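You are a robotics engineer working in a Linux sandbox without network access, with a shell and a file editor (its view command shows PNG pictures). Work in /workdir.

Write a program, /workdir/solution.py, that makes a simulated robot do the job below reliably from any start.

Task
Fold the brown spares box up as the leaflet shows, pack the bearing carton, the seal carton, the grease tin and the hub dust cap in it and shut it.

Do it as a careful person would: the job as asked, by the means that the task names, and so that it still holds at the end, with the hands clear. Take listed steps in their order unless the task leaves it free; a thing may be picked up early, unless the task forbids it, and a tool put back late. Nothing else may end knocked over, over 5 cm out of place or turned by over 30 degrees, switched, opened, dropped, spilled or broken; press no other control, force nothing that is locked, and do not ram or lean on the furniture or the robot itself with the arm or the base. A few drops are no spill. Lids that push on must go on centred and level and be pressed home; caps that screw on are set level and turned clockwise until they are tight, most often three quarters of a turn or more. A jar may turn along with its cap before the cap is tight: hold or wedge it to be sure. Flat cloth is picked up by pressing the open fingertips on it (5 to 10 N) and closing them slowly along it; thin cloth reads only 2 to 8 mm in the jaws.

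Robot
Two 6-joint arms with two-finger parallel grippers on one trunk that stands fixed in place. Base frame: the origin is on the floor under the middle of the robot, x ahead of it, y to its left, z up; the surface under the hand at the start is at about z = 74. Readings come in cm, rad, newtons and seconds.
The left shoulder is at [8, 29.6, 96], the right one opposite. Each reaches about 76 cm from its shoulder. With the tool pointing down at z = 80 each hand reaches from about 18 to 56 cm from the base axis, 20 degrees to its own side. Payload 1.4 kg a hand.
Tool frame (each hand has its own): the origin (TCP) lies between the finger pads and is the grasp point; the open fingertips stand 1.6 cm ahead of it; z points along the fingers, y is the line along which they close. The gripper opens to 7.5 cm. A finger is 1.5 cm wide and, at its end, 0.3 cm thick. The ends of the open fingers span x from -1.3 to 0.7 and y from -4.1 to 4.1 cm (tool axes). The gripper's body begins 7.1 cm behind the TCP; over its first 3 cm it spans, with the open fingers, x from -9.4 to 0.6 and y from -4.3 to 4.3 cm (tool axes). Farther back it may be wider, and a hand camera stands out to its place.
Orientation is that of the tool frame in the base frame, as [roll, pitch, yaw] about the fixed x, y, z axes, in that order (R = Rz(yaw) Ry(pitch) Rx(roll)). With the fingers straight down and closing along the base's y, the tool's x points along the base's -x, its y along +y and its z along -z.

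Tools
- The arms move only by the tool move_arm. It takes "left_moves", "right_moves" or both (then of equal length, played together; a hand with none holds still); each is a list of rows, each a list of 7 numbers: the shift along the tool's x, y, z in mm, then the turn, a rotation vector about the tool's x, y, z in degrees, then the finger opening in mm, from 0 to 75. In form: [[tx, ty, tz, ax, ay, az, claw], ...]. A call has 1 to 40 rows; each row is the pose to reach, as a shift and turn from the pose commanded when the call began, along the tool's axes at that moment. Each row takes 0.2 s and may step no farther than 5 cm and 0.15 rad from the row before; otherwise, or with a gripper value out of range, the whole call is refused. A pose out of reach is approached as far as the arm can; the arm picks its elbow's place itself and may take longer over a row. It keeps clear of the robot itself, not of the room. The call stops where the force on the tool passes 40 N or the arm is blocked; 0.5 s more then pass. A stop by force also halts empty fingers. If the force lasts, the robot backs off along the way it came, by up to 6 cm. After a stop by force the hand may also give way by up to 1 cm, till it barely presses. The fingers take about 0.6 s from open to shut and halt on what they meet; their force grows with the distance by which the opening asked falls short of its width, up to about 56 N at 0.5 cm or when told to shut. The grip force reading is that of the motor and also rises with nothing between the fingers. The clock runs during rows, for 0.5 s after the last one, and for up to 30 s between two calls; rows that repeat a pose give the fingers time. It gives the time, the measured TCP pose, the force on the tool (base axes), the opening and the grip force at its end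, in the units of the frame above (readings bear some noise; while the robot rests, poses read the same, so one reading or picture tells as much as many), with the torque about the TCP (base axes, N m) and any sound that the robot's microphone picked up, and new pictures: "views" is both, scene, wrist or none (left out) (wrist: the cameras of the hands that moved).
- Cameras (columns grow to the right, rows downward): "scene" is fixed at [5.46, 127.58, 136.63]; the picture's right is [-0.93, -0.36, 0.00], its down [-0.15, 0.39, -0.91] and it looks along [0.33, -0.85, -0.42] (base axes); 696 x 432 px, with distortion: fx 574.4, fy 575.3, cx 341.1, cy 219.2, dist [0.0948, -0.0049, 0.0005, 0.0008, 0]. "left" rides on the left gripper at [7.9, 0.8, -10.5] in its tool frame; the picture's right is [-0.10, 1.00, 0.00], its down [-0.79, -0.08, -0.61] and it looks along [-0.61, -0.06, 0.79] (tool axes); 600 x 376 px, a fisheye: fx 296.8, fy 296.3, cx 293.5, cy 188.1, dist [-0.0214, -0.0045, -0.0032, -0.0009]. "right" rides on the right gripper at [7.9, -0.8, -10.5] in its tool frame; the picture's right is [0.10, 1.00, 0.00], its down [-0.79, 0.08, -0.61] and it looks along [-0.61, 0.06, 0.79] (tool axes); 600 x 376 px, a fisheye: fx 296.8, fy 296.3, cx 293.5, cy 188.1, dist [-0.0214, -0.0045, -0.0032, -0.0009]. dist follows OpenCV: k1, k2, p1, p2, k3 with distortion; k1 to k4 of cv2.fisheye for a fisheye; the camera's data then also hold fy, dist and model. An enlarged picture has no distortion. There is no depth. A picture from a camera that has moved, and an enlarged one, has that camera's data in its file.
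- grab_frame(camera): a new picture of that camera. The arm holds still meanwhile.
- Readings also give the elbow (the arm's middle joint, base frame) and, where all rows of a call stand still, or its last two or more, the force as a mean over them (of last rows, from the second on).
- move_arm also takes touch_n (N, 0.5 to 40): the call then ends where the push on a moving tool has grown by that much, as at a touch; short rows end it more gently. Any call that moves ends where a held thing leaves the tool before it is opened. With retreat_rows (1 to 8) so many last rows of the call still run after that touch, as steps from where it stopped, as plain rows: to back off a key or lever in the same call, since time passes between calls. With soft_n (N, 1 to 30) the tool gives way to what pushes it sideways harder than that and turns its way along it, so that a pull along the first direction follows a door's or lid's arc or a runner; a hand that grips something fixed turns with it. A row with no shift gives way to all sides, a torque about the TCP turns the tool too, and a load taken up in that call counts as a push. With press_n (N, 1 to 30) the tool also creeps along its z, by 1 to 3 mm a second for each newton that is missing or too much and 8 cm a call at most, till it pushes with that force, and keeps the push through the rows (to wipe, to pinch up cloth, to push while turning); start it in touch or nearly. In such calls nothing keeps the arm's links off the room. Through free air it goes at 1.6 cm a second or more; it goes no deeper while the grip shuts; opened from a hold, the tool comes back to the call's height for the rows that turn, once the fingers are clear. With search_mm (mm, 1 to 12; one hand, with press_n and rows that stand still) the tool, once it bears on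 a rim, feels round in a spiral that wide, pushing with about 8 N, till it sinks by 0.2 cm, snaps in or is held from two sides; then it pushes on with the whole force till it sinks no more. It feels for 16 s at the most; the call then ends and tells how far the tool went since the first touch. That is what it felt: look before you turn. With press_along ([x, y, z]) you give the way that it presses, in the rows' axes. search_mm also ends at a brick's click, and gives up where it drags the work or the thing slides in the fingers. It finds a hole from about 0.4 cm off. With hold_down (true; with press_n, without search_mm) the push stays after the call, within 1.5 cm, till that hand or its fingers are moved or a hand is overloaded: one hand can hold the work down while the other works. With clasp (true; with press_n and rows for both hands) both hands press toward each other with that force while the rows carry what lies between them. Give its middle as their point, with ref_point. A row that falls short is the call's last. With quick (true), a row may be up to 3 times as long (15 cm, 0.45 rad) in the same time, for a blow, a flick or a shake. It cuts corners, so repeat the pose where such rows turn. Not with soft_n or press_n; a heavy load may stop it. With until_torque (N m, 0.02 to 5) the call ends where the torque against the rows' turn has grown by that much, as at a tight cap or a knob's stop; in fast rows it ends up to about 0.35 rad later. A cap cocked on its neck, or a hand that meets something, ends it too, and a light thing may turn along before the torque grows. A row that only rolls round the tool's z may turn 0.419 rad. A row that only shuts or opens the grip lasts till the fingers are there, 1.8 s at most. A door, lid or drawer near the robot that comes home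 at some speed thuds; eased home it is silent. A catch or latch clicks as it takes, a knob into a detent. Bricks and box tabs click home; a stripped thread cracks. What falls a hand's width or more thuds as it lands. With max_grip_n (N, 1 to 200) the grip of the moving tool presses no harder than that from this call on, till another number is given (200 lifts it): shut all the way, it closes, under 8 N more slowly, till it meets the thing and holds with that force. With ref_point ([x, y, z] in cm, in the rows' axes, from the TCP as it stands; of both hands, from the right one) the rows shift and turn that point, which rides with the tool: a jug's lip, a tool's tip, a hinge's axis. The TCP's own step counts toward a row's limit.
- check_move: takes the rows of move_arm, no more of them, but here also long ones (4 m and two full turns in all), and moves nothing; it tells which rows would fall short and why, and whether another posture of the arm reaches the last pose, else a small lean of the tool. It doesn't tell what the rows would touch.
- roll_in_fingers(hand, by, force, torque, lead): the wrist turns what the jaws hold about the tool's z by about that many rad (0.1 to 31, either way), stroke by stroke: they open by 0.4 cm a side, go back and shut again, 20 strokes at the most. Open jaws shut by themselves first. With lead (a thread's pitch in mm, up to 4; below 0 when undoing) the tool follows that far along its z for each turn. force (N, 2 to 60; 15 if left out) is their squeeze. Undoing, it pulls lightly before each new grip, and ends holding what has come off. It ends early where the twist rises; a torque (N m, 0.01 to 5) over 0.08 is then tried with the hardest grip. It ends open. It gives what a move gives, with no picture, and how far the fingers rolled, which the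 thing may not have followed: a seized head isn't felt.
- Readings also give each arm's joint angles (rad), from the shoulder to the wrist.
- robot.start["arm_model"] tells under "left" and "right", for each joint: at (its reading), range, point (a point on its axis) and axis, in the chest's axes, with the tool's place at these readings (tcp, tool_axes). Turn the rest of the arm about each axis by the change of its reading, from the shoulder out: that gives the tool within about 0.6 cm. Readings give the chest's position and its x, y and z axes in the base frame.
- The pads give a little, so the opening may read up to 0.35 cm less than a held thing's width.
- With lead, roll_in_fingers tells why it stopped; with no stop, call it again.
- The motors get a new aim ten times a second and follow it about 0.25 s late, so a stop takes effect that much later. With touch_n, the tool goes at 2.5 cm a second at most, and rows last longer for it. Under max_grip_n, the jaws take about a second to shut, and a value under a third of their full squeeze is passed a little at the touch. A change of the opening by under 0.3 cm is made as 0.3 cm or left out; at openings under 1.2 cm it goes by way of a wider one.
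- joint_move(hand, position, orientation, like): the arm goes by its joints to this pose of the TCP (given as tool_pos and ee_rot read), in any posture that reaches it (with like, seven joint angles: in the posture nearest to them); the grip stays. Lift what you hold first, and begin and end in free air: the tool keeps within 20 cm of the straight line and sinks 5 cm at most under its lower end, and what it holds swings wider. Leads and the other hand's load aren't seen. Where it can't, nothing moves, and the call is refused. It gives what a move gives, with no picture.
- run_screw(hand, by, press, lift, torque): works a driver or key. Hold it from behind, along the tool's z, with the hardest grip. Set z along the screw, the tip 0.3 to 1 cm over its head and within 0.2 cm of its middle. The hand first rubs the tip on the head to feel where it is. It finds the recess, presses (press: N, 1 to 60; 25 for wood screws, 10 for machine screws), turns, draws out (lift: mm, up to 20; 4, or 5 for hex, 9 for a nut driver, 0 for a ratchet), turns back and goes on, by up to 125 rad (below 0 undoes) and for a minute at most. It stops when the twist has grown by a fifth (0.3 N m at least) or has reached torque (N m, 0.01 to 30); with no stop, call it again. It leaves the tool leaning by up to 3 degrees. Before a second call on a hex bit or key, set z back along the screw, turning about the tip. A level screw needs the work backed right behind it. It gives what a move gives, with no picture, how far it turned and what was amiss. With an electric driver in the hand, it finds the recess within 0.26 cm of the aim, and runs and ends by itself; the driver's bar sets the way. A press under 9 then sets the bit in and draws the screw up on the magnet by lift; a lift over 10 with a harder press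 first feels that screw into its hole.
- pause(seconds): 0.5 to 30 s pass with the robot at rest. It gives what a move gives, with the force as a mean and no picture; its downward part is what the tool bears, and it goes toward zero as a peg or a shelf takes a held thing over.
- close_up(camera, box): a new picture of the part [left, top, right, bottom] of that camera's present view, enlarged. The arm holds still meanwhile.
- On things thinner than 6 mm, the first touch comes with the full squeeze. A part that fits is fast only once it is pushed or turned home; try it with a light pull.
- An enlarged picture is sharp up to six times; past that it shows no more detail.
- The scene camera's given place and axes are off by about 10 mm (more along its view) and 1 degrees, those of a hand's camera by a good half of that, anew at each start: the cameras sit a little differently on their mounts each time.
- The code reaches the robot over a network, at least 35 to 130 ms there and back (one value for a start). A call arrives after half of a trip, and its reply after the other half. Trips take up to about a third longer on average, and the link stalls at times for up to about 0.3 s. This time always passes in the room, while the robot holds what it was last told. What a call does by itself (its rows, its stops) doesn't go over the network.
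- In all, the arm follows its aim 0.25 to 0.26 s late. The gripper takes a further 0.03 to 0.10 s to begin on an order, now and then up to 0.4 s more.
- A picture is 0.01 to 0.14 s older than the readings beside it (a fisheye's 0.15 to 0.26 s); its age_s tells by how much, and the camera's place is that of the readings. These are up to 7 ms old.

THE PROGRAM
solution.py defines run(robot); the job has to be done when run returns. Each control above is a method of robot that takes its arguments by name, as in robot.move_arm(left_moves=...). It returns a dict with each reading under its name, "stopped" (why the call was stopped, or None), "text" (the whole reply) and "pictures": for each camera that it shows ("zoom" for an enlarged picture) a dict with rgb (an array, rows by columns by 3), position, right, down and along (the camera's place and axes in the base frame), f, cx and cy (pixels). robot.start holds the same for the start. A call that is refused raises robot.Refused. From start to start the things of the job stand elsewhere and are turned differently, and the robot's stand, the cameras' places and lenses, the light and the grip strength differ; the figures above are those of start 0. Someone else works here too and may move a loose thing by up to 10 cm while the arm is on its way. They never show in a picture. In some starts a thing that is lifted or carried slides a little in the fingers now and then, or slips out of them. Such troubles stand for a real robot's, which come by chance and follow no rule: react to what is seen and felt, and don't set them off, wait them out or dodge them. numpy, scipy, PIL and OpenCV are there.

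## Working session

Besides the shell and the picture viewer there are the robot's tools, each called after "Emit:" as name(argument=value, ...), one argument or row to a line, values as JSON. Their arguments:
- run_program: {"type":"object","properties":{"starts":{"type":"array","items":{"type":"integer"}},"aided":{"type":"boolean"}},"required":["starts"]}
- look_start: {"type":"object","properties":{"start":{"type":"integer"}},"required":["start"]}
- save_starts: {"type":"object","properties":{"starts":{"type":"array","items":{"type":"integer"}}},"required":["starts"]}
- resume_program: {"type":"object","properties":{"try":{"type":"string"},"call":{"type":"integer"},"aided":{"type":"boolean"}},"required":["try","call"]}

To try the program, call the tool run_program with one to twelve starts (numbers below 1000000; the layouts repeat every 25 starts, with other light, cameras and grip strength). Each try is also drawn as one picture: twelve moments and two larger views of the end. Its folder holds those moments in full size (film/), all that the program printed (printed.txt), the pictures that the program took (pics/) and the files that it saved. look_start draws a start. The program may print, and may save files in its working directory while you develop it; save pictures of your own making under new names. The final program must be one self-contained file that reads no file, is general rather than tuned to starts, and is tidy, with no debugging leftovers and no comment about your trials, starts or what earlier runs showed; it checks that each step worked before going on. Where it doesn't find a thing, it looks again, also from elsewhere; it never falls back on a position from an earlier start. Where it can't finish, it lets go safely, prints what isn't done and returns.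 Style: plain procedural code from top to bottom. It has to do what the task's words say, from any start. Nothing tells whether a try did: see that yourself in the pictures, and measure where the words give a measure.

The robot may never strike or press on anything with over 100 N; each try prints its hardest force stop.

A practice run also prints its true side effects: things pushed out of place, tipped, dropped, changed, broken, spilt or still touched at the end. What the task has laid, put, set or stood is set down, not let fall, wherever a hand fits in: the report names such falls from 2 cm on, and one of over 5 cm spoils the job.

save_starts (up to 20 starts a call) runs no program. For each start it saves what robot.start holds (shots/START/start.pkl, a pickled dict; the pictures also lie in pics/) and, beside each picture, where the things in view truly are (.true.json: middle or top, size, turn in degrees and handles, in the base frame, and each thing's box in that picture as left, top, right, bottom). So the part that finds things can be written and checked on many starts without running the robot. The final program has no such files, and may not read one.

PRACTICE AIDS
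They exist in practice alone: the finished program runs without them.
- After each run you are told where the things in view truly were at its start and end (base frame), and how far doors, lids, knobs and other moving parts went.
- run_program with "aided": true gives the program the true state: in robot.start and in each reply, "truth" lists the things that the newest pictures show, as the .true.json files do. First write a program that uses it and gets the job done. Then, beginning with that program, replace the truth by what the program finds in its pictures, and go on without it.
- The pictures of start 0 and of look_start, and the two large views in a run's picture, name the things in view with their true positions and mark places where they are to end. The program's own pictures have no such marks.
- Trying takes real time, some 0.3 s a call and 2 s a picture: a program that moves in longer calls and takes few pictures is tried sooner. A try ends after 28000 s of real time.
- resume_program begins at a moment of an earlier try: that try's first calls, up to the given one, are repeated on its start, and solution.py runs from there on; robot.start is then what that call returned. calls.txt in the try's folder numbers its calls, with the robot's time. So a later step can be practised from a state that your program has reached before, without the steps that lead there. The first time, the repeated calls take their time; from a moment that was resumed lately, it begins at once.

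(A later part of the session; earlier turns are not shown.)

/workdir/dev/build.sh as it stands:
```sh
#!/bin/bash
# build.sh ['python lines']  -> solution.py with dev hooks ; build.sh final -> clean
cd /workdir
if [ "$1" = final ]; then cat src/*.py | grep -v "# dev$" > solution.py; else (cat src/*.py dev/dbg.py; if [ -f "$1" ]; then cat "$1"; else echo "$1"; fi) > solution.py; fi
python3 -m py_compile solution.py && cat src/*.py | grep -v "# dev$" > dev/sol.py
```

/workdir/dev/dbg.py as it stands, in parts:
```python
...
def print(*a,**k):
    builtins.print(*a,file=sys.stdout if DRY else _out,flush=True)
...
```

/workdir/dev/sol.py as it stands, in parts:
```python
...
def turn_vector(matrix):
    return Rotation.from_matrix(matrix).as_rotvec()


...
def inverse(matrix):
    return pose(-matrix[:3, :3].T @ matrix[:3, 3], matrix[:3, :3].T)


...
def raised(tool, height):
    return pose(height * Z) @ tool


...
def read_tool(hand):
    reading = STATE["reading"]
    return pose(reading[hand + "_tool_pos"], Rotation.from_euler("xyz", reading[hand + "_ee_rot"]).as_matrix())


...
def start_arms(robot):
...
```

```bash
cd /workdir && cat dev/dbg.py | head -150; ls runs | tail -15; cat runs/075_start7002*/printed.txt | head -40
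```

```text
# ---- development hooks
import pickle, time, os, sys, builtins, json, traceback, glob
DRY=os.environ.get('DRY')
LOG=[]; MARKS={}; SKIP=[]; TRUE={}; SEEN=[]
_out=open('out.txt','w')
def print(*a,**k):
    builtins.print(*a,file=sys.stdout if DRY else _out,flush=True)
def _copy(x): return pickle.loads(pickle.dumps(x))
class _Packed:
    def __init__(s,a,kind): s.b=cv2.imencode(kind,a,[cv2.IMWRITE_JPEG_QUALITY,96,cv2.IMWRITE_JPEG_SAMPLING_FACTOR,cv2.IMWRITE_JPEG_SAMPLING_FACTOR_444] if kind=='.jpg' else [])[1]
    def __reduce__(s): return eval,("__import__('cv2').imdecode(b,-1)",{'b':s.b})
def _light(r):
    if not r.get('pictures'): return r
    return dict(r,pictures={k:dict(p,rgb=_Packed(p['rgb'],'.jpg')) for k,p in r['pictures'].items()})
_call=call
def call(name,**a):
    STATE['n']=STATE.get('n',0)+1
    r=_call(name,**a)
    for l in r.get('text','').splitlines():
        if 'heard' in l: print('  ~',STATE['n'],l[:120])
    for x in r.get('truth') or []: TRUE[x['name']]=dict(x,n=STATE['n'])
    LOG.append(dict(n=STATE['n'],name=name,args=a,r=_light(r),aim={h:ARM[h]['aim'] for h in HANDS},cmd={h:ARM[h]['command'] for h in HANDS},tool={h:tool_now(h) for h in HANDS},cams={c:camera_now(c) for c in ('scene',)+HANDS} if 'mount' in ARM['right'] else None,box=_copy(BOX)))
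    return r
def _state():
    s={k:v for k,v in STATE.items() if k!='robot'}; s['reading']={k:v for k,v in s['reading'].items() if k!='pictures'}
    return _copy(dict(ARM={h:{k:v for k,v in ARM[h].items() if k!='unwarp'} for h in HANDS},BOX=BOX,PARTS=PARTS,STATE=s))
def mark(name):
    STATE['stage']=name; MARKS[STATE.get('n',0)]=_state()
def restore(robot,run,n):
    d=pickle.load(open(glob.glob(f'/workdir/runs/{run}*')[0]+'/marks.pkl','rb')); m=d['marks'][n]
    ARM.update(m['ARM']); BOX.update(m['BOX']); STATE.update(m['STATE']); PARTS.update(m['PARTS']); STATE['robot']=robot
    if not isinstance(BOX.get('pinched'),dict): BOX['pinched']={k:int(k in BOX.get('pinched',())) for k in PANELS}
    robot.start['pictures']=d['pictures']; SKIP[:]=[STATE['stage']]; MARKS.update({k:v for k,v in d['marks'].items() if k<=n})
def save():
    pickle.dump(dict(marks=MARKS,pictures=STATE['robot'].start['pictures']),open('marks.pkl','wb'))
    pickle.dump(dict(log=LOG,seen=SEEN,start=STATE['robot'].start,**_state()),open('log.pkl','wb'))
SHORT={'near front ear':'nFe','far front ear':'fFe','near back ear':'nBe','far back ear':'fBe','near side':'nS','far side':'fS','front wall':'F','wall top':'top','inner wall':'inn','back wall':'B','lid':'lid','lid flap':'flap','far lid wing':'fW','near lid wing':'nW'}
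def true_name(name):
    a,b=('right','left')[::BOX['mirror']]
    return 'brown spares box '+name.replace('near',a).replace('far',b)
def true_box(age=12):
    t=TRUE.get('brown spares box'); n=STATE['n']
    place=np.array([*t['centre'][:2],t['yaw']]) if t and n-t['n']<age else None
    return place,{k:TRUE[true_name(k)]['now'] for k in SHORT if true_name(k) in TRUE and n-TRUE[true_name(k)]['n']<age}
def truth_line(age=1):
    place,ang=true_box(age); t=TRUE.get('brown spares box')
    return (f"box {place[0]},{place[1]},{place[2]:.0f} "+(f"tilt {t['tilt']} " if t['tilt'] else '') if place is not None else '')+' '.join(f'{SHORT[k]}={v:.0f}' for k,v in ang.items() if abs(v)>3 and abs(v-BOX['angles'][k])>3)
def gauge():
    if 'gauge' not in STATE:
        t=true_box(999)[0]
        STATE['gauge']=np.eye(4) if t is None else on_table(*BOX['place'])@inverse(on_table(*t))
        print('gauge',np.round(BOX['place']-t,1) if t is not None else None)
    return STATE['gauge']
def gauged(p):
    F=gauge()@on_table(*p); return np.array([F[0,3],F[1,3],np.degrees(np.arctan2(F[1,0],F[0,0]))])
def _pack(v): return dict({k:x for k,x in v.items() if k!='signs'},rgb=_Packed(v['rgb'],'.jpg'),free=_Packed(v['free'],'.png'))
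def judge(views,names,place,angles,share):
    t,ang=true_box(); t=None if t is None else gauged(t)
    SEEN.append(dict(kind='box',n=STATE['n'],views=[_pack(v) for v in views],names=names,before=_copy(BOX),parts=_copy(PARTS),place=place,angles=angles,true=(t,ang)))
    e='' if t is None else 'err %.1f,%.1f,%.1f'%(*(place-t)[:2],wrap(place[2]-t[2]))
    print(f"[{STATE['n']}] t{STATE['reading']['time_s']:.0f} {STATE.get('stage')}: {place[0]:.1f},{place[1]:.1f},{wrap(place[2]):.0f} {e} sh {share:.2f}",' '.join(f"{SHORT[k]}={angles[k]:.0f}({ang.get(k,np.nan):.0f})" for k in SHORT if k in names or abs(angles[k]-ang.get(k,angles[k]))>7))
def judge_part(name,view,place,score,quality):
    t=TRUE.get(name); t=gauged([*t['centre'][:2],t['yaw']]) if t and t['n']==STATE['n'] else None
    SEEN.append(dict(kind='part',n=STATE['n'],views=[_pack(view)],name=name,before=_copy(BOX),parts=_copy(PARTS),place=place,true=t))
    e='' if t is None else 'err %.1f,%.1f,%.0f'%(*(place-t)[:2],(place[2]-t[2]+45)%90-45 if PARTS[name]['square'] else 0)
    print(f"[{STATE['n']}] {name} {place[0]:.1f},{place[1]:.1f} {e} score {score:.2f} q {quality:.2f}")
def show(name,w):
    print('  way',name,*([w['hand'],w['toward'].astype(int).tolist()[:2],w['lean'],w['shift']] if 'hand' in w else []),round(w['margin'],1))
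def tell(label='',who=HANDS,cam='scene'):
    if not STATE.get('verbose',VERBOSE): return
    r=call('grab_frame',camera=cam); R=STATE['reading']
    F=inverse(box_frame())
    def one(h):
        q=read_joints(h); tau=STIFFNESS*(joint_angles(h,ARM[h]['command'])-q); w=np.array([1/.5,1/1.4,1/.9,1/.12,1/.09,1/.09])
        force=np.linalg.lstsq(leverage(h,q,ARM[h]['touch'])*w[:,None],tau*w,rcond=None)[0]
        T=F@tool_now(h)
        g=lambda v,n:' '.join(f'{x:.{n}f}' for x in v)
        return f"{h[0]} tip({g(carry(T,ARM[h]['touch']),1)}) F({g(F[:3,:3]@force,0)}) o{R[h+'_opening']}"
    print(f"    ({STATE['n']}) {label}: {truth_line()} |",*[one(h) for h in HANDS if h in who and tool_now(h)[2,3]<92])
    return r
VERBOSE=True
def peek(hand,at,r=2.0):
    return enlarge(hand,carry(box_frame(),[np.add(at,[a,b,c]) for a in(-r,r) for b in(-r,r) for c in (-r/2,r/2)]))
if DRY:
    sys.path.insert(0,'/workdir/dev')
    import coll
    def audit(tracks):
        n=max(map(len,tracks.values())); worst={}
        def note(k,v):
            if v<worst.get(k[0],(1e9,))[0]: worst[k[0]]=(round(float(v),2),k[1])
        for i in range(0,n):
            c={}
            for h in HANDS:
                q,g=(tracks[h][min(i,len(tracks[h])-1)][:2] if h in tracks else (ARM[h]['q'],ARM[h]['grip']))
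                c[h]=a=coll.capsules(globals(),h,q,g/10)
                if h in tracks:
                    m=np.minimum(q-JOINT_RANGE[:,0],JOINT_RANGE[:,1]-q); note(('slack',f'{h[0]} J{m.argmin()+1} row{i}/{n}'),m.min())
                    d=coll.platform(a); note(('body',f'{h[0]} {coll.NAMES[a[3][d.argmin()]]} row{i}/{n}'),d.min())
                    w=true_tool(h,q,0)@inverse(chain(h,q)[0]); d=np.minimum(carry(w,a[0])[:,2],carry(w,a[1])[:,2])-a[2]-TABLE; d[a[3]==0]=99
                    note(('table',f'{h[0]} {coll.NAMES[a[3][d.argmin()]]} row{i}/{n}'),d.min())
            d=coll.arm_arm(c['left'],c['right']); a,b=np.unravel_index(d.argmin(),d.shape)
            note(('arms',f"{coll.NAMES[c['left'][3][a]]}-{coll.NAMES[c['right'][3][b]]} row{i}/{n}"),d.min())
        bad={k:v for k,v in worst.items() if v[0]<dict(slack=0.015,body=1.5,table=0.2,arms=1.5)[k]}
        if bad:
            f=sys._getframe(1); where=[]
            while f:
                if f.f_code.co_name not in('play','go','swing','<module>','audit') and 'solution' in f.f_code.co_filename: where.append(f'{f.f_code.co_name}:{f.f_lineno}')
                f=f.f_back
            print('  ! '+' '.join(where[:2]),bad)
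    _play=play
    def play(tracks,**o):
        audit(tracks); return _play(tracks,**o)
    def call(name,**a):
        R=dict(STATE['reading'],stopped=None,text=''); STATE['n']=STATE.get('n',0)+1
        for h in HANDS:
            T=chain(h,ARM[h]['q'])[0]
            R.update({h+'_tool_pos':T[:3,3],h+'_ee_rot':Rotation.from_matrix(T[:3,:3]).as_euler('xyz'),h+'_opening':ARM[h]['grip']/10,h+'_finger_force':10})
        R['time_s']=R['time_s']+0.6+0.2*len(a.get('left_moves') or a.get('right_moves') or [])
        STATE['clicks']=2
        STATE['reading']=R; return R
    tell=peek=snap=save=check_box=expect_card=lambda *a,**k:None
    holds=sight_part=lambda *a:True
    def _things():
        o={}
        for f in glob.glob(f'/workdir/shots/{DRY}/pics/*.true.json'):
            t=json.load(open(f))
            for x in (t['things'] if isinstance(t,dict) else t): o[x['name']]=x
        return o
    def calibrate():
        t=_things()['brown spares box']
        BOX.update(pinched=dict.fromkeys(PANELS,0),angles=dict.fromkeys(PANELS,0.0),place=np.array([*t['centre'][:2],t['yaw']]))
        BOX["mirror"] = 1 if np.cos(np.radians(BOX["place"][2])) < 0 else -1
        BOX["hands"] = HANDS[::BOX["mirror"]]
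        for h in HANDS:
            ARM[h]["mount"] = inverse(read_tool(h)) @ camera_pose(STATE["robot"].start["pictures"][h]); swing(h,rest_pose(h))
        STATE['gauge']=np.eye(4); print('box',BOX['place'],BOX['mirror'])
    def survey():
        for k,x in _things().items():
            if k in PARTS and 'place' not in PARTS[k]: PARTS[k]['place']=np.array([*x['centre'][:2],x['yaw']]); print(' ',k,PARTS[k]['place'])
        for i,p in enumerate(sorted(PARTS.values(),key=lambda p:-p['place'][1])): p.setdefault('hand',HANDS[i//2])
        c=carry(box_frame(),8*Y)[1]; STATE['busy']=cKDTree([(x,y) for x in range(14,90) for y in (max(c-57,-68),min(c+60,70))])
    def look(*names):
        for hand in sorted(HANDS, key=lambda hand: ARM[hand]["aim"][2, 3]):
            v=viewpoint(hand, carry(box_frame(), (0, 6, 3)), 30,(26, 32, 20, 38, 14, 8, 2))
            if gap(v,rest_pose(hand))[0]<0.01: print('  ! no viewpoint',hand)
            swing(hand, v, rest=2)
        print(f"[{STATE['n']}] t{STATE['reading']['time_s']:.0f} {STATE.get('stage')}",np.round(BOX['place'],1))
    _shut_lid=shut_lid
    def shut_lid():
074_start6017
074_start6019
074_start6022
075_start7002
075_start7003
075_start7005
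075_start7008
075_start7009
075_start7011
075_start7014
075_start7016
075_start7018
075_start7020
075_start7021
075_start7023
Trying again: a move was cut short: out of reach.
a move was cut short: out of reach
Trying again: a move was cut short: out of reach.
a move was cut short: out of reach
Trying again: a move was cut short: out of reach.
a move was cut short: out of reach
Trying again: a move was cut short: out of reach.
a move was cut short: out of reach
Trying again: a move was cut short: out of reach.
a move was cut short: out of reach
Not done: folding the box, packing the parts, shutting the box, because the seal carton could not be moved.
```

```bash
cd /workdir && cat src/c_find.py
```

```text
# ---------------------------------------------------------------- following the box while it is folded

PLAIN = dict(f=300.0, cx=400.0, cy=230.0)


def plain_view(hand):
    """A new picture with straight lines kept straight, and which of its pixels show the room rather than the fingers."""
    picture, arm = snap(hand), ARM[hand]
    if "unwarp" not in arm:
        rays = np.stack([*np.meshgrid(np.arange(800) - PLAIN["cx"], np.arange(460) - PLAIN["cy"]), np.full((460, 800), PLAIN["f"])], -1)
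        arm["unwarp"] = project(picture, np.eye(4), rays).astype(np.float32)
    free = cv2.remap(np.ones(picture["rgb"].shape[:2], np.uint8), arm["unwarp"], None, cv2.INTER_NEAREST)
    for finger in np.split(finger_balls(opening(hand)), 2):
        points = [ball[:3] + ball[3] * way for ball in finger for way in (X, Y, Z, -X, -Y, -Z, 1.7 * np.sign(ball[1]) * Y + X)]
        cv2.fillConvexPoly(free, cv2.convexHull(project(PLAIN, arm["mount"], points).astype(np.int32)), 0)
    free[380:] = free[312:, 280:520] = 0
    return dict(PLAIN, rgb=cv2.remap(picture["rgb"], arm["unwarp"], None, cv2.INTER_LINEAR), free=cv2.erode(free, np.ones((5, 5))),
                camera=picture["camera"])


def ramp(value, low, high):
    return np.clip((value - low) / (high - low), 0, 1)


def leave_out(view, corners):
    outline = project(view, view["camera"], corners)
    cv2.fillConvexPoly(view["free"], cv2.convexHull(np.clip(outline, -3000, 3000).astype(np.int32)), 0)


def box_view(hand):
    """A plain view with +1 where it shows card and -1 where it shows the table; the parts are left out."""
    view = plain_view(hand)
    for name, part in PARTS.items():
        if "place" in part:
            leave_out(view, part_corners(name, part["place"]))
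    r, g, b = np.moveaxis(cv2.blur(view["rgb"].astype(np.float32), (3, 3)), -1, 0)
    warmth = (r - b) / (r + b + 20)
    view["signs"] = (ramp(warmth, 0.05, 0.13) * (r < 1.9 * g) - ramp(-warmth, 0.02, 0.08)) * view["free"]
    return view


def cover(signs, outlines):
    """The sum of the signs under convex outlines (pixels), and the number of pixels there."""
    mask = np.zeros(signs.shape, np.uint8)
    for outline in outlines:
        cv2.fillConvexPoly(mask, cv2.convexHull((16 * np.clip(outline, -3000, 3000)).astype(np.int32)), 1, shift=4)
    area = cv2.countNonZero(mask)
    return cv2.mean(signs, mask)[0] * area, area


def box_cover(views, place, angles, key="signs"):
    frames, frame = panel_frames(angles), box_frame(place)
    slabs = [carry(frame @ frames[name], panel["slab"]) for name, panel in PANELS.items()]
    cuts = np.cumsum([len(slab) for slab in slabs])[:-1]
    return sum(cover(view[key], np.split(project(view, view["camera"], np.vstack(slabs)), cuts))[0] for view in views)


def climb(score, best, steps, rounds):
    """Raise a score by trying steps along each number, halving the steps in each round."""
    best, steps = np.array(best, float), np.diag(steps)
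    value = score(best)
    for _ in range(rounds):
        before = None
        while before is None or np.any(before != best):
            before = best
            for step in [*steps, *-steps, None]:
                trial = 2 * best - before if step is None else best + step
                new = score(trial)
                if new > value:
                    best, value = trial, new
        steps = steps / 2
    return best, value


def fit_box(views, names=()):
    """The box's place and the angles of the named panels that match its outline in the views best."""
    frame, known = on_table(*BOX["place"]), np.array([BOX["angles"][name] for name in names], float)
    in_a_row = all(PANELS[name]["crease"][0] == 0 for name in names)
    summed = np.tri(len(names)) if in_a_row else np.eye(len(names))  # panels in a row are searched by their angles to the table
    single = np.linalg.inv(summed)

    def state(values):
        middle = carry(frame, [values[0], values[1] + 6, 0])
        yaw = BOX["place"][2] + values[2]
        return np.r_[(middle - about(Z, yaw) @ (6 * Y))[:2], yaw], {**BOX["angles"], **dict(zip(names, single @ values[3:]))}

    def score(values):
        return box_cover(views, *state(values)) - 2 * np.abs(single @ values[3:] - known).sum() - 15 * np.abs(values[:3]).sum()

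    fits = []
    for angles in (known, 0 * known, 0 * known + 88) if names else (known,):
        values = np.r_[0, 0, 0, summed @ angles]
        for _ in range(2):
            values[:3] = climb(lambda place: score(np.r_[place, values[3:]]), values[:3], (3, 3, 8), 4)[0]
            for i, way in enumerate(summed.T):
                values = max([values] + [values + np.r_[0, 0, 0, (angle - single[i] @ values[3:]) * way]
                                         for angle in range(-18, 110, 6)], key=score)
        fits.append(climb(score, values, (0.4, 0.4, 1.2) + (4,) * len(names), 4))
    return state(max(fits, key=lambda fit: fit[1])[0])


def viewpoint(hand, target, height, distances):
    """A free pose from which a hand's camera sees a point at a slant, above its fingers."""
    things = cKDTree(obstacles())
    for distance, turned in product(distances, (0, -25, 25)):
        heading = about(Z, bearing(hand, target) + turned * SIDE[hand])
        rotation = heading @ about(Y, 20 - np.degrees(np.arctan2(distance, height))) @ DOWN
        tool = pose(target + height * Z - distance * heading @ X, rotation) @ pose(-ARM[hand]["mount"][:3, 3])
        q = solve(hand, tool)
        if slack(q) > 0.1 and clearance(hand, q, 7.5, things)[0] > 2:
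            return tool
    return rest_pose(hand)


def look(*names):
    """Look at the box with both hands' cameras; update its place and the angles of the named panels."""
    for height in (30, 38, 24):
        for hand in sorted(HANDS, key=lambda hand: ARM[hand]["aim"][2, 3]):
            swing(hand, viewpoint(hand, carry(box_frame(), (0, 6, 3)), height, (26, 32, 20, 38, 14, 8, 2)), rest=2)
        views = [box_view(hand) for hand in HANDS]
        place, angles = fit_box(views, names)
        seen = box_cover([dict(view, free=view["free"].astype(np.float32)) for view in views], place, angles, "free")
        share = box_cover(views, place, angles) / max(seen, 1)
        judge(views, names, place, angles, share)  # dev
        if seen > 20000 and share > 0.7:
            BOX.update(place=place, angles=angles)
            return
    raise Failed("the box was not found")


def check_box(hand):
    """Make sure by one picture that the box still lies where it was seen."""
    view = box_view(hand)
    place, angles = fit_box([view])
    gain = box_cover([view], place, angles) - box_cover([view], BOX["place"], angles)
    print(f"    check {hand} {np.round(place - BOX['place'], 1)} gain {gain:.0f}")  # dev
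    if gain > 3000 and np.linalg.norm((place - BOX["place"]) * (1, 1, 0.3)) > (1.3 if angles["lid"] < 10 else 2.2):
        raise Failed("the box has moved")


# ---------------------------------------------------------------- finding the parts

def part_maps(view, xs, ys, slope):
    """On a level grid: where the view reaches, what isn't bare table, what isn't card either, and each part's colour."""
    eye, grid = view["camera"][:3, 3], np.stack(np.meshgrid(xs, ys, indexing="ij"), -1)
    frames = panel_frames(BOX["angles"])
    for name, panel in PANELS.items():
        corners = carry(box_frame() @ frames[name], panel["corners"])
        if corners[:, 2].max() > TABLE + 8 and carry(inverse(view["camera"]), corners)[:, 2].min() > 1:
            leave_out(view, corners + 0.2 * (corners - corners.mean(0)))
    for name, part in PARTS.items():
        if "packed" in part:
            leave_out(view, part_corners(name, part["place"]))
    rgb = cv2.GaussianBlur(top_view(view, xs, ys, TABLE + 1.5).astype(np.float32), (0, 0), 0.7)
    free = top_view(dict(view, rgb=view["free"].astype(np.float32)), xs, ys, TABLE + 1.5) > 0.99
    free &= np.linalg.norm(grid - eye[:2], axis=-1) < slope * (eye[2] - TABLE)
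    free = cv2.erode(free.astype(np.uint8), np.ones((3, 3))) > 0
    r, g, b = np.moveaxis(rgb, -1, 0)
    light = r + g + b + 30
    tone = np.stack([(r - b) / light, (2 * g - r - b) / light, 0.12 * np.log(light)], -1)
    card, table = card_and_table(rgb)
    table &= free
    usual = np.median(tone[table], 0) if table.any() else np.zeros(3)
    coarse = (int(np.ptp(ys) / 1.5), int(np.ptp(xs) / 1.5))
    ground = median_filter(cv2.resize(np.where(table[..., None], tone, usual), coarse, interpolation=cv2.INTER_AREA), (11, 11, 1))
    warm, green, bright = np.moveaxis(tone - cv2.resize(ground, (len(ys), len(xs))), -1, 0)
    busy = ramp(np.sqrt(warm ** 2 + green ** 2 + np.maximum(bright, 0) ** 2), 0.025, 0.05)
    card &= free & (cKDTree(box_dots()[:, :2]).query(grid, distance_upper_bound=6)[0] < 6)
    if card.any():  # in warm light bright metal is brownish too, but paler
        card &= tone[..., 0] > 0.6 * np.median(tone[card, 0])
    card = cv2.dilate(cv2.morphologyEx(card.astype(np.uint8), cv2.MORPH_OPEN, np.ones((5, 5))), np.ones((3, 3)))
    colours = [ramp(-tone[..., 1], 0.08, 0.16) * (r > b), ramp(-warm, 0.04, 0.1), ramp(green, 0.08, 0.2)]  # red, blue, green
    maps = {name: 2 * colour - 0.3 for name, colour in zip(PARTS, colours)}
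    maps["hub dust cap"] = 0.3 * ramp(bright, 0.02, 0.06) - sum(colours)
    maps.update(free=1, busy=busy, thing=busy * (1 - card))
    return {key: (layer * free).astype(np.float32) for key, layer in maps.items()}


def blob_score(name, maps, step):
    """How much each place looks like a part: a patch of its size and colour with bare ground round it."""
    radius = np.hypot(*np.meshgrid(*[np.arange(-int(6 / step), int(6 / step) + 1) * step] * 2))
    rim = 4.5 if PARTS[name]["square"] else 3.6
    ring, total = (radius > rim) & (radius < rim + 1.3), {key: sum(layers[key] for layers in maps) for key in ("free", "thing", name)}

    def spread(layer, where):
        return cv2.filter2D(layer.astype(np.float32), -1, where / where.sum(), borderType=cv2.BORDER_CONSTANT)

    def mean(key, where):
        return spread(total[key], where) / np.maximum(spread(total["free"], where), 0.8)

    unseen = 1 - spread(total["free"] > 0, ring)
    return mean("thing", radius < 2.2) - 2.5 * mean("thing", ring) - 0.8 * unseen + np.minimum(2 * mean(name, radius < 3.2), 0.5)


def survey():
    """Look over the table from several places, and from more if a part is missing.

    Notes where the table is bare, where the parts that are not yet packed lie and which hand is to take them."""
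    xs, ys, maps = np.arange(14, 86, 0.4), np.arange(-72, 72, 0.4), []
    grid = np.stack(np.meshgrid(xs, ys, indexing="ij"), -1)
    for places in (((26, 42, 1, 10), (26, 14, 1, 0), (44, 10, 14, 0), (44, 40, 14, 5)),
                   ((24, 52, 1, 25), (38, 52, 8, 20), (48, 27, 20, 0), (36, 2, 14, -20))):
        for hand in HANDS:
            to_rest(OTHER[hand])
            for x, y, lean, heading in places:
                tip = [x, y * SIDE[hand], 99]
                swing(hand, hand_pose(hand, tip, lean, 0, heading * SIDE[hand] - bearing(hand, tip)), 75, rest=2)
                maps.append(part_maps(plain_view(hand), xs, ys, 1.7))
        to_rest(HANDS[-1])
        taken, missing = np.zeros(grid.shape[:2], bool), []
        for name, part in PARTS.items():
            if "packed" not in part:
                known = np.linalg.norm(grid - part["place"][:2], axis=-1) < 3.5 if "place" in part else 0
                score = np.where(taken, 0, blob_score(name, maps, 0.4) + (-0.3 if part.get("missed") else 0.2) * known)
                best = np.unravel_index(score.argmax(), score.shape)
                print(f"  survey {name} {grid[best].round(1)} {score[best]:.2f} next {score[np.linalg.norm(grid - grid[best], axis=-1) > 5].max():.2f}")  # dev
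                if score[best] < (0.9 if len(maps) == 8 else 0.6):
                    missing.append(name)
                    continue
                part["place"] = np.r_[grid[best], 0]
            taken |= np.linalg.norm(grid - part["place"][:2], axis=-1) < 5
        if not missing:
            break
    else:
        raise Failed(f"the {missing[0]} was not found")
    busy = 2 * sum(layers["busy"] for layers in maps) >= sum(layers["free"] for layers in maps)
    STATE["busy"] = cKDTree(grid[median_filter(busy, 5) & ~taken])
    if not any("packed" in part for part in PARTS.values()):
        for i, part in enumerate(sorted(PARTS.values(), key=lambda part: -part["place"][1])):
            part["hand"] = HANDS[i // 2]


def on_floor(place):
    """A place on the table as x and y of the box frame."""
    return carry(inverse(box_frame()), np.r_[place[:2], TABLE])[:2]


def is_inside(place):
    x, y = on_floor(place)
    return abs(x) < 6.3 and -6.5 < y < 6.8


def sight_part(name, search):
    """Measure a part's place in one picture of its hand's camera, searching round the known place or only at it."""
    part, step = PARTS[name], 0.15
    view, start = plain_view(part["hand"]), part["place"]
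    xs, ys = (np.arange(-16, 16, step) + start[i] for i in (0, 1))
    maps, grid = part_maps(view, xs, ys, 6), np.stack(np.meshgrid(xs, ys, indexing="ij"), -1)
    signs, eye = 2 * maps["thing"] - maps["free"], view["camera"][:3, 3]

    def covered(place):
        rays = part_corners(name, place) - eye
        spots = eye + rays * (TABLE + 1.5 - eye[2]) / rays[:, 2:]
        return cover(signs, [(spots[:, 1::-1] - (ys[0], xs[0])) / step])

    if search:
        score = blob_score(name, [maps], step) - 0.01 * np.linalg.norm(grid - start[:2], axis=-1)
        start = np.r_[grid[np.unravel_index(score.argmax(), score.shape)], 0]
    place, value = max((climb(lambda place: covered(place)[0], start + turned * Z, (0.6, 0.6, 10), 4)
                        for turned in ((0, 30, 60) if search and part["square"] else (0,))), key=lambda fit: fit[1])
    judge_part(name, view, place, score.max() if search else 0, value / max(covered(place)[1], 1))  # dev
    least = (0.1 if is_inside(place) else 0.4) * covered(place)[1]  # in the box, the walls may hide some of it
    if value <= least or (score.max() < 0.6 if search else np.linalg.norm((place - start)[:2]) > 2):
        return False
    part["place"] = place
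    return True


def find_part(name):
    """Look down on a part from above and measure its place."""
    part, hand = PARTS[name], PARTS[name]["hand"]
    for height in (30, 24):
        swing(hand, viewpoint(hand, np.r_[part["place"][:2], TABLE + 1], height, (10, 15, 20, 25, 30, 36, 4)), 75, rest=2)
        part["missed"] = not sight_part(name, True)
        if not part["missed"]:
            return
    raise Failed(f"the {name} is not where it was")
```

```bash
cd /workdir && sed -n 150,260p dev/dbg.py; cat runs/075_start7002*/calls.txt | sed -n 145,165p; ls dev
```

```text
    def shut_lid():
        _shut_lid(); BOX['angles'].update({'back wall':89,'lid':90})
    _pinch_up=pinch_up
    def pinch_up(name):
        _pinch_up(name); BOX['angles'][name]=26; return True
def _skipping(f,after=None):
    def g(*a):
        if SKIP: return
        f(*a)
        if after: after()
    return g
calibrate=_skipping(calibrate,lambda:(gauge(),mark('survey')))
_survey=survey
def survey():
    if SKIP and SKIP[0]!='survey': return
    SKIP.clear(); _survey()
    for k in PARTS:
        if k in TRUE:
            e=PARTS[k]['place'][:2]-gauged([*TRUE[k]['centre'][:2],0])[:2]
            if np.abs(e).max()>1: print('  survey err',k,e.round(1))
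look=_skipping(look)
_work=work
STOP=[]
def _staged(what,step):
    def marked(*a):
        mark(what)
        if what in STOP: raise KeyboardInterrupt
        return step(*a)
    return marked
def work(what,panels,step,*a):
    if SKIP and SKIP[0]!=what: return
    SKIP.clear(); _work(what,panels,_staged(what,step),*a)
_move_part=move_part
def move_part(name,step):
    what=f'{step.__name__} {name}'
    if SKIP and SKIP[0]!=what: return
    SKIP.clear(); print(f"[{STATE['n']}]",what); _move_part(name,_staged(what,step))
_run=run; _start_arms=start_arms
RESUME=None
def start_arms(robot):
    if RESUME: restore(robot,*RESUME)
    else: _start_arms(robot)
def run(robot):
    t=time.process_time()
    try: _run(robot); tell('end')
    except KeyboardInterrupt: print('stopped at',STATE['stage'],STATE['n'])
    except Exception: print(traceback.format_exc()[-1500:])
    finally: save(); print('calls',STATE['n'],'t',round(STATE['reading']['time_s']),'cpu',round(time.process_time()-t))
145 304.7 s move_arm
146 304.8 s grab_frame
147 308.0 s move_arm
148 308.1 s grab_frame
149 310.7 s move_arm
150 314.8 s move_arm
151 314.9 s grab_frame
152 316.8 s move_arm
153 316.8 s grab_frame
154 320.9 s move_arm
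155 321.8 s move_arm
156 324.0 s move_arm
157 324.8 s joint_move
158 328.4 s move_arm
159 333.8 s move_arm
160 333.9 s grab_frame
161 334.0 s grab_frame
162 339.1 s move_arm
163 342.9 s move_arm
164 342.9 s grab_frame
165 346.9 s move_arm
L
__pycache__
ang
base.py
build.sh
c_act_old.txt
calib0.py
calib1.py
cam.py
coll.py
colours.py
dbg.py
dry
e1.py
e10.py
e11.py
e12.py
e13.py
e14.py
e2.py
e20.py
e21.py
e22.py
e3.py
e4.py
e5.py
e6.py
e7.py
e8.py
e9.py
ed.py
f1.py
f2.py
final_074.py
fits.py
good_dev_063.py
good_final_064.py
good_final_074.py
kin.py
lint.py
maps.py
montage.py
o
pinches.py
plan.py
reach.py
replay.py
replay2.py
s
seen.py
sight_test.py
sol.py
src_063
src_073
src_ctx6
survey_test.py
t1.py
t2.py
t3.py
t4.py
t5.py
t6.py
t7.py
t8.py
tips.py
vk.py
z
zc
```

```bash
cd /workdir && dev/build.sh 'STOP=["the near side wall"]' && tail -3 solution.py
```

```text
    except Exception: print(traceback.format_exc()[-1500:])
    finally: save(); print('calls',STATE['n'],'t',round(STATE['reading']['time_s']),'cpu',round(time.process_time()-t))
STOP=["the near side wall"]
```

Emit:
run_program(
  starts=[7002],
  aided=true,
)

```text
start 7002: the program ran to its end; ended at 283 s after 130 calls; force stops 0; side effects: none; picture: runs/076_start7002/film.png
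truly, at the start (base frame, cm): brown spares box middle [50.1, 14.8, 74.1], turned 164.0 degrees; bearing carton middle [67.0, 43.6, 75.0], turned 107.0 degrees; brown spares box inside top [50.1, 14.6, 74.3], turned 164.0 degrees; seal carton middle [29.4, 16.1, 74.9], turned 5.0 degrees; grease tin middle [62.4, -21.3, 75.1], turned -30.0 degrees; hub dust cap middle [25.6, -19.5, 75.1], turned 105.0 degrees; brown spares box right lid wing middle [33.7, -4.9, 74.1], turned to 0.0 degrees (shut 90.0, open 0.0); brown spares box right back ear middle [36.0, 6.6, 74.1], turned to 0.0 degrees (shut 90.0, open 0.0); brown spares box lid middle [43.7, -7.4, 74.1], turned to 0.0 degrees (shut 90.0, open 0.0); brown spares box lid flap middle [40.7, -17.8, 74.1], turned to 0.0 degrees (shut 90.0, open 0.0); brown spares box right side middle [39.3, 17.9, 74.1], turned to 0.0 degrees (shut 90.0, open 0.0); brown spares box back wall middle [46.8, 3.4, 74.1], turned to -0.0 degrees (shut 90.0, open 0.0); brown spares box right front ear middle [42.6, 29.2, 74.1], turned to -0.0 degrees (shut 90.0, open 0.0); brown spares box left lid wing middle [53.5, -10.6, 74.1], turned to 0.0 degrees (shut 90.0, open 0.0); brown spares box front wall middle [53.4, 26.1, 74.1], turned to -0.0 degrees (shut 90.0, open 0.0); brown spares box wall top middle [54.3, 29.0, 74.1], turned to -0.0 degrees (shut 90.0, open 0.0)
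truly, at the end (base frame, cm): brown spares box middle [50.1, 14.8, 74.1], turned 164.0 degrees; bearing carton middle [47.7, 45.8, 75.0], turned 105.0 degrees; brown spares box inside top [50.1, 14.6, 74.3], turned 164.0 degrees; seal carton middle [35.1, 44.3, 74.9], turned 117.0 degrees; grease tin middle [39.4, -40.6, 75.1], turned -56.0 degrees; hub dust cap middle [50.8, -41.0, 75.1], turned 5.0 degrees; brown spares box right side middle [39.3, 17.9, 74.1], turned to 0.0 degrees (shut 90.0, open 0.0); brown spares box lid middle [43.7, -7.4, 74.1], turned to 0.0 degrees (shut 90.0, open 0.0); brown spares box right lid wing middle [33.7, -4.9, 74.1], turned to 0.0 degrees (shut 90.0, open 0.0); brown spares box right back ear middle [36.0, 6.6, 74.1], turned to 0.0 degrees (shut 90.0, open 0.0); brown spares box lid flap middle [40.7, -17.8, 74.1], turned to 0.0 degrees (shut 90.0, open 0.0); brown spares box back wall middle [46.8, 3.4, 74.1], turned to -0.0 degrees (shut 90.0, open 0.0); brown spares box left lid wing middle [53.5, -10.6, 74.1], turned to 0.0 degrees (shut 90.0, open 0.0); brown spares box right front ear middle [42.6, 29.2, 74.1], turned to -0.0 degrees (shut 90.0, open 0.0); brown spares box left back ear middle [57.7, 0.3, 74.1], turned to 0.0 degrees (shut 90.0, open 0.0); brown spares box front wall middle [53.4, 26.1, 74.1], turned to -0.0 degrees (shut 90.0, open 0.0)
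truly, parts that move: brown spares box right lid wing turns from 90 (shut) to 0 (open) degrees: 0 at the start, 0 to 0 on the way, 0 at the end; brown spares box right back ear turns from 90 (shut) to 0 (open) degrees: 0 at the start, 0 to 0 on the way, 0 at the end; brown spares box lid turns from 90 (shut) to 0 (open) degrees: 0 at the start, 0 to 0 on the way, 0 at the end; brown spares box lid flap turns from 90 (shut) to 0 (open) degrees: 0 at the start, 0 to 0 on the way, 0 at the end; brown spares box right side turns from 90 (shut) to 0 (open) degrees: 0 at the start, 0 to 0 on the way, 0 at the end; brown spares box back wall turns from 90 (shut) to 0 (open) degrees: -0 at the start, -0 to -0 on the way, -0 at the end; brown spares box right front ear turns from 90 (shut) to 0 (open) degrees: -0 at the start, -0 to -0 on the way, -0 at the end; brown spares box left lid wing turns from 90 (shut) to 0 (open) degrees: 0 at the start, 0 to 0 on the way, 0 at the end
```

```bash
cd /workdir && cat > dev/p1.py <<'E'
def run(robot):
    start_arms(robot)
    builtins.print(robot.start['text'][:1500])
    h='left'
    T=read_tool(h)
    def rows(poses,base):
        out=[]
        for g in poses:
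            s=inverse(base)@g
            out.append([*map(float,10*s[:3,3]),*map(float,np.degrees(turn_vector(s[:3,:3]))),75.0])
        return out
    r=robot.check_move(left_moves=rows([raised(T,-2),raised(T,-4),raised(T,-6)],T))
    builtins.print({k:v for k,v in r.items() if k!='pictures'})
    r=robot.check_move(left_moves=rows([raised(T,2),raised(T,4),raised(T,6)],T))
    builtins.print({k:v for k,v in r.items() if k!='pictures'})
E
dev/build.sh dev/p1.py; cat dev/coll.py
```

```text
"""capsule model of the arms (dev only)"""
import numpy as np
def capsules(S,hand,q,o):
    T,ax=S['chain'](hand,q); carry=S['carry']; h=o/2
    c=lambda p:carry(T,p)
    W=c([-4.4,0,-16.63]); out=ax[4][1]*S['SIDE'][hand]
    caps=[]
    for s in(-1,1):
        caps+=[(c([0,s*(h+.3),1.0]),c([-0.6,s*(h+1),-6]),0.7,0),(c([-4.4,s*(h+.4),-2.6]),c([-8.4,s*(h+1),-5.2]),1.0,1)]
    for x in(-0.8,-8): caps.append((c([x,-4,-7.8]),c([x,4,-7.8]),1.3,2))
    caps+=[(c([-4.4,0,-9]),W,3.0,3),(c([0,0,-11]),c([8.3,0,-11.5]),1.8,4),(W,W+6*out,4.0,5),(W,ax[3][0],3.2,6),(ax[3][0],ax[2][0],3.8,7),(ax[2][0],ax[1][0],4.8,8)]
    return np.array([k[0] for k in caps]),np.array([k[1] for k in caps]),np.array([k[2] for k in caps]),np.array([k[3] for k in caps])
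NAMES='tip plate rail motor camera housing link fore upper'.split()
def pts(c,n=7):
    s=np.linspace(0,1,n)[None,:,None]
    return c[0][:,None]*(1-s)+c[1][:,None]*s
def arm_arm(a,b):
    A,B=pts(a),pts(b)
    return np.linalg.norm(A[:,None,:,None]-B[None,:,None,:],axis=-1).min((2,3))-a[2][:,None]-b[2][None]
def platform(a,front=15.5,top=89.5,low=83):
    A=pts(a)[:-1]
    d=np.stack([np.maximum(A[...,0]-front,0),np.maximum(np.abs(A[...,1])-48,0),np.maximum(np.maximum(A[...,2]-top,low-A[...,2]),0)],-1)
    return np.linalg.norm(d,axis=-1).min(1)-a[2][:-1]
```

Emit:
resume_program(
  try="075_start7002",
  call=155,
)

```text
start 7002: the program ran to its end; ended at 322 s after 2 calls; force stops 0; side effects: none; picture: runs/077_start7002/film.png
truly, at the start (base frame, cm): brown spares box middle [50.1, 14.8, 74.1], turned 164.0 degrees; bearing carton middle [67.0, 43.6, 75.0], turned 107.0 degrees; brown spares box inside top [50.1, 14.6, 74.3], turned 164.0 degrees; seal carton middle [29.4, 16.1, 74.9], turned 5.0 degrees; grease tin middle [62.4, -21.3, 75.1], turned -30.0 degrees; hub dust cap middle [25.6, -19.5, 75.1], turned 105.0 degrees; brown spares box right lid wing middle [33.7, -4.9, 74.1], turned to 0.0 degrees (shut 90.0, open 0.0); brown spares box right back ear middle [36.0, 6.6, 74.1], turned to 0.0 degrees (shut 90.0, open 0.0); brown spares box lid middle [43.7, -7.4, 74.1], turned to 0.0 degrees (shut 90.0, open 0.0); brown spares box lid flap middle [40.7, -17.8, 74.1], turned to 0.0 degrees (shut 90.0, open 0.0); brown spares box right side middle [39.3, 17.9, 74.1], turned to 0.0 degrees (shut 90.0, open 0.0); brown spares box back wall middle [46.8, 3.4, 74.1], turned to -0.0 degrees (shut 90.0, open 0.0); brown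 spares box right front ear middle [42.6, 29.2, 74.1], turned to -0.0 degrees (shut 90.0, open 0.0); brown spares box left lid wing middle [53.5, -10.6, 74.1], turned to 0.0 degrees (shut 90.0, open 0.0); brown spares box front wall middle [53.4, 26.1, 74.1], turned to -0.0 degrees (shut 90.0, open 0.0); brown spares box wall top middle [54.3, 29.0, 74.1], turned to -0.0 degrees (shut 90.0, open 0.0)
truly, at the end (base frame, cm): brown spares box middle [50.1, 14.8, 74.1], turned 164.0 degrees; bearing carton middle [47.9, 45.9, 75.0], turned 105.0 degrees; brown spares box inside top [50.1, 14.6, 74.3], turned 164.0 degrees; seal carton middle [22.3, 17.9, 74.9], turned 10.0 degrees; grease tin middle [39.7, -40.6, 75.1], turned -56.0 degrees; hub dust cap middle [50.6, -40.8, 75.1], turned 4.0 degrees; brown spares box right side middle [39.3, 17.9, 74.1], turned to 0.0 degrees (shut 90.0, open 0.0); brown spares box right back ear middle [36.0, 6.6, 74.1], turned to 0.0 degrees (shut 90.0, open 0.0); brown spares box right front ear middle [42.6, 29.2, 74.1], turned to -0.0 degrees (shut 90.0, open 0.0); brown spares box right lid wing middle [33.7, -4.9, 74.1], turned to 0.0 degrees (shut 90.0, open 0.0); brown spares box back wall middle [46.8, 3.4, 74.1], turned to -0.0 degrees (shut 90.0, open 0.0); brown spares box front wall middle [53.4, 26.1, 74.1], turned to -0.0 degrees (shut 90.0, open 0.0); brown spares box wall top middle [54.3, 29.0, 74.1], turned to -0.0 degrees (shut 90.0, open 0.0); brown spares box lid flap middle [40.7, -17.8, 74.1], turned to 0.0 degrees (shut 90.0, open 0.0); brown spares box lid middle [43.7, -7.4, 74.1], turned to 0.0 degrees (shut 90.0, open 0.0); brown spares box inner wall middle [55.1, 31.8, 74.1], turned to -0.0 degrees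 (shut 90.0, open 0.0)
truly, parts that move: brown spares box right lid wing turns from 90 (shut) to 0 (open) degrees: 0 at the start, 0 to 0 on the way, 0 at the end; brown spares box right back ear turns from 90 (shut) to 0 (open) degrees: 0 at the start, 0 to 0 on the way, 0 at the end; brown spares box lid turns from 90 (shut) to 0 (open) degrees: 0 at the start, 0 to 0 on the way, 0 at the end; brown spares box lid flap turns from 90 (shut) to 0 (open) degrees: 0 at the start, 0 to 0 on the way, 0 at the end; brown spares box right side turns from 90 (shut) to 0 (open) degrees: 0 at the start, 0 to 0 on the way, 0 at the end; brown spares box back wall turns from 90 (shut) to 0 (open) degrees: -0 at the start, -0 to -0 on the way, -0 at the end; brown spares box right front ear turns from 90 (shut) to 0 (open) degrees: -0 at the start, -0 to -0 on the way, -0 at the end; brown spares box left lid wing turns from 90 (shut) to 0 (open) degrees: 0 at the start, 0 to 0 on the way, 0 at the end
time_s: 321.8
left_tool_pos: [21.7, 19.27, 83.84]
left_ee_rot: [-3.136, 0.241, 1.724]
left_wrist_force: [1.8, 1.1, 1.4]
left_torque: [-0.02, 0.09, -0.05]
left_opening: 7.49
left_finger_force: 0.1
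left_joint angles: [0.607, -0.199, 0.0, 2.576, 0.6, 1.393, -0.798]
left_elbow: [3.4, 31.79, 121.91]
left hand out of reach, approached as far as the arm can: row 1 (row 1: the arm would meet the robot's body; short by 0.9 cm and 0.035 rad)
right_tool_pos: [26.91, -38.12, 99.48]
right_ee_rot: [-3.124, -0.068, 2.738]
right_wrist_force: [4.2, -1.1, 1.0]
right_torque: [-0.08, -0.02, 0.08]
right_opening: 7.49
right_finger_force: 0.2
right_joint angles: [-0.367, 0.047, 0.0, 1.733, 1.429, 1.587, 0.037]
right_elbow: [8.99, -31.21, 122.39]
left joints allow a turn about the tool's z of: [0.175, -2.793]
chest position: [-0.01, -0.01, 95.99]
chest axes: [[1.0, 0.0, 0.0], [0.0, 1.0, 0.0], [0.0, 0.0, 1.0]]
{'stopped': None, 'text': "left hand would fall short: row 1, 2, 3 (row 1: the arm would meet the robot's body; short by 1.9 cm and 0.0 rad; no clear posture reaches the last pose from here; it does with the tool turned by [-0.035, 0.244, -0.052] rad about the base axes)", 'left hand would fall short': "row 1, 2, 3 (row 1: the arm would meet the robot's body; short by 1.9 cm and 0.0 rad; no clear posture reaches the last pose from here; it does with the tool turned by [-0.035, 0.244, -0.052] rad about the base axes)"}
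{'stopped': None, 'text': 'every row is in reach', 'every row is in reach': ''}
```

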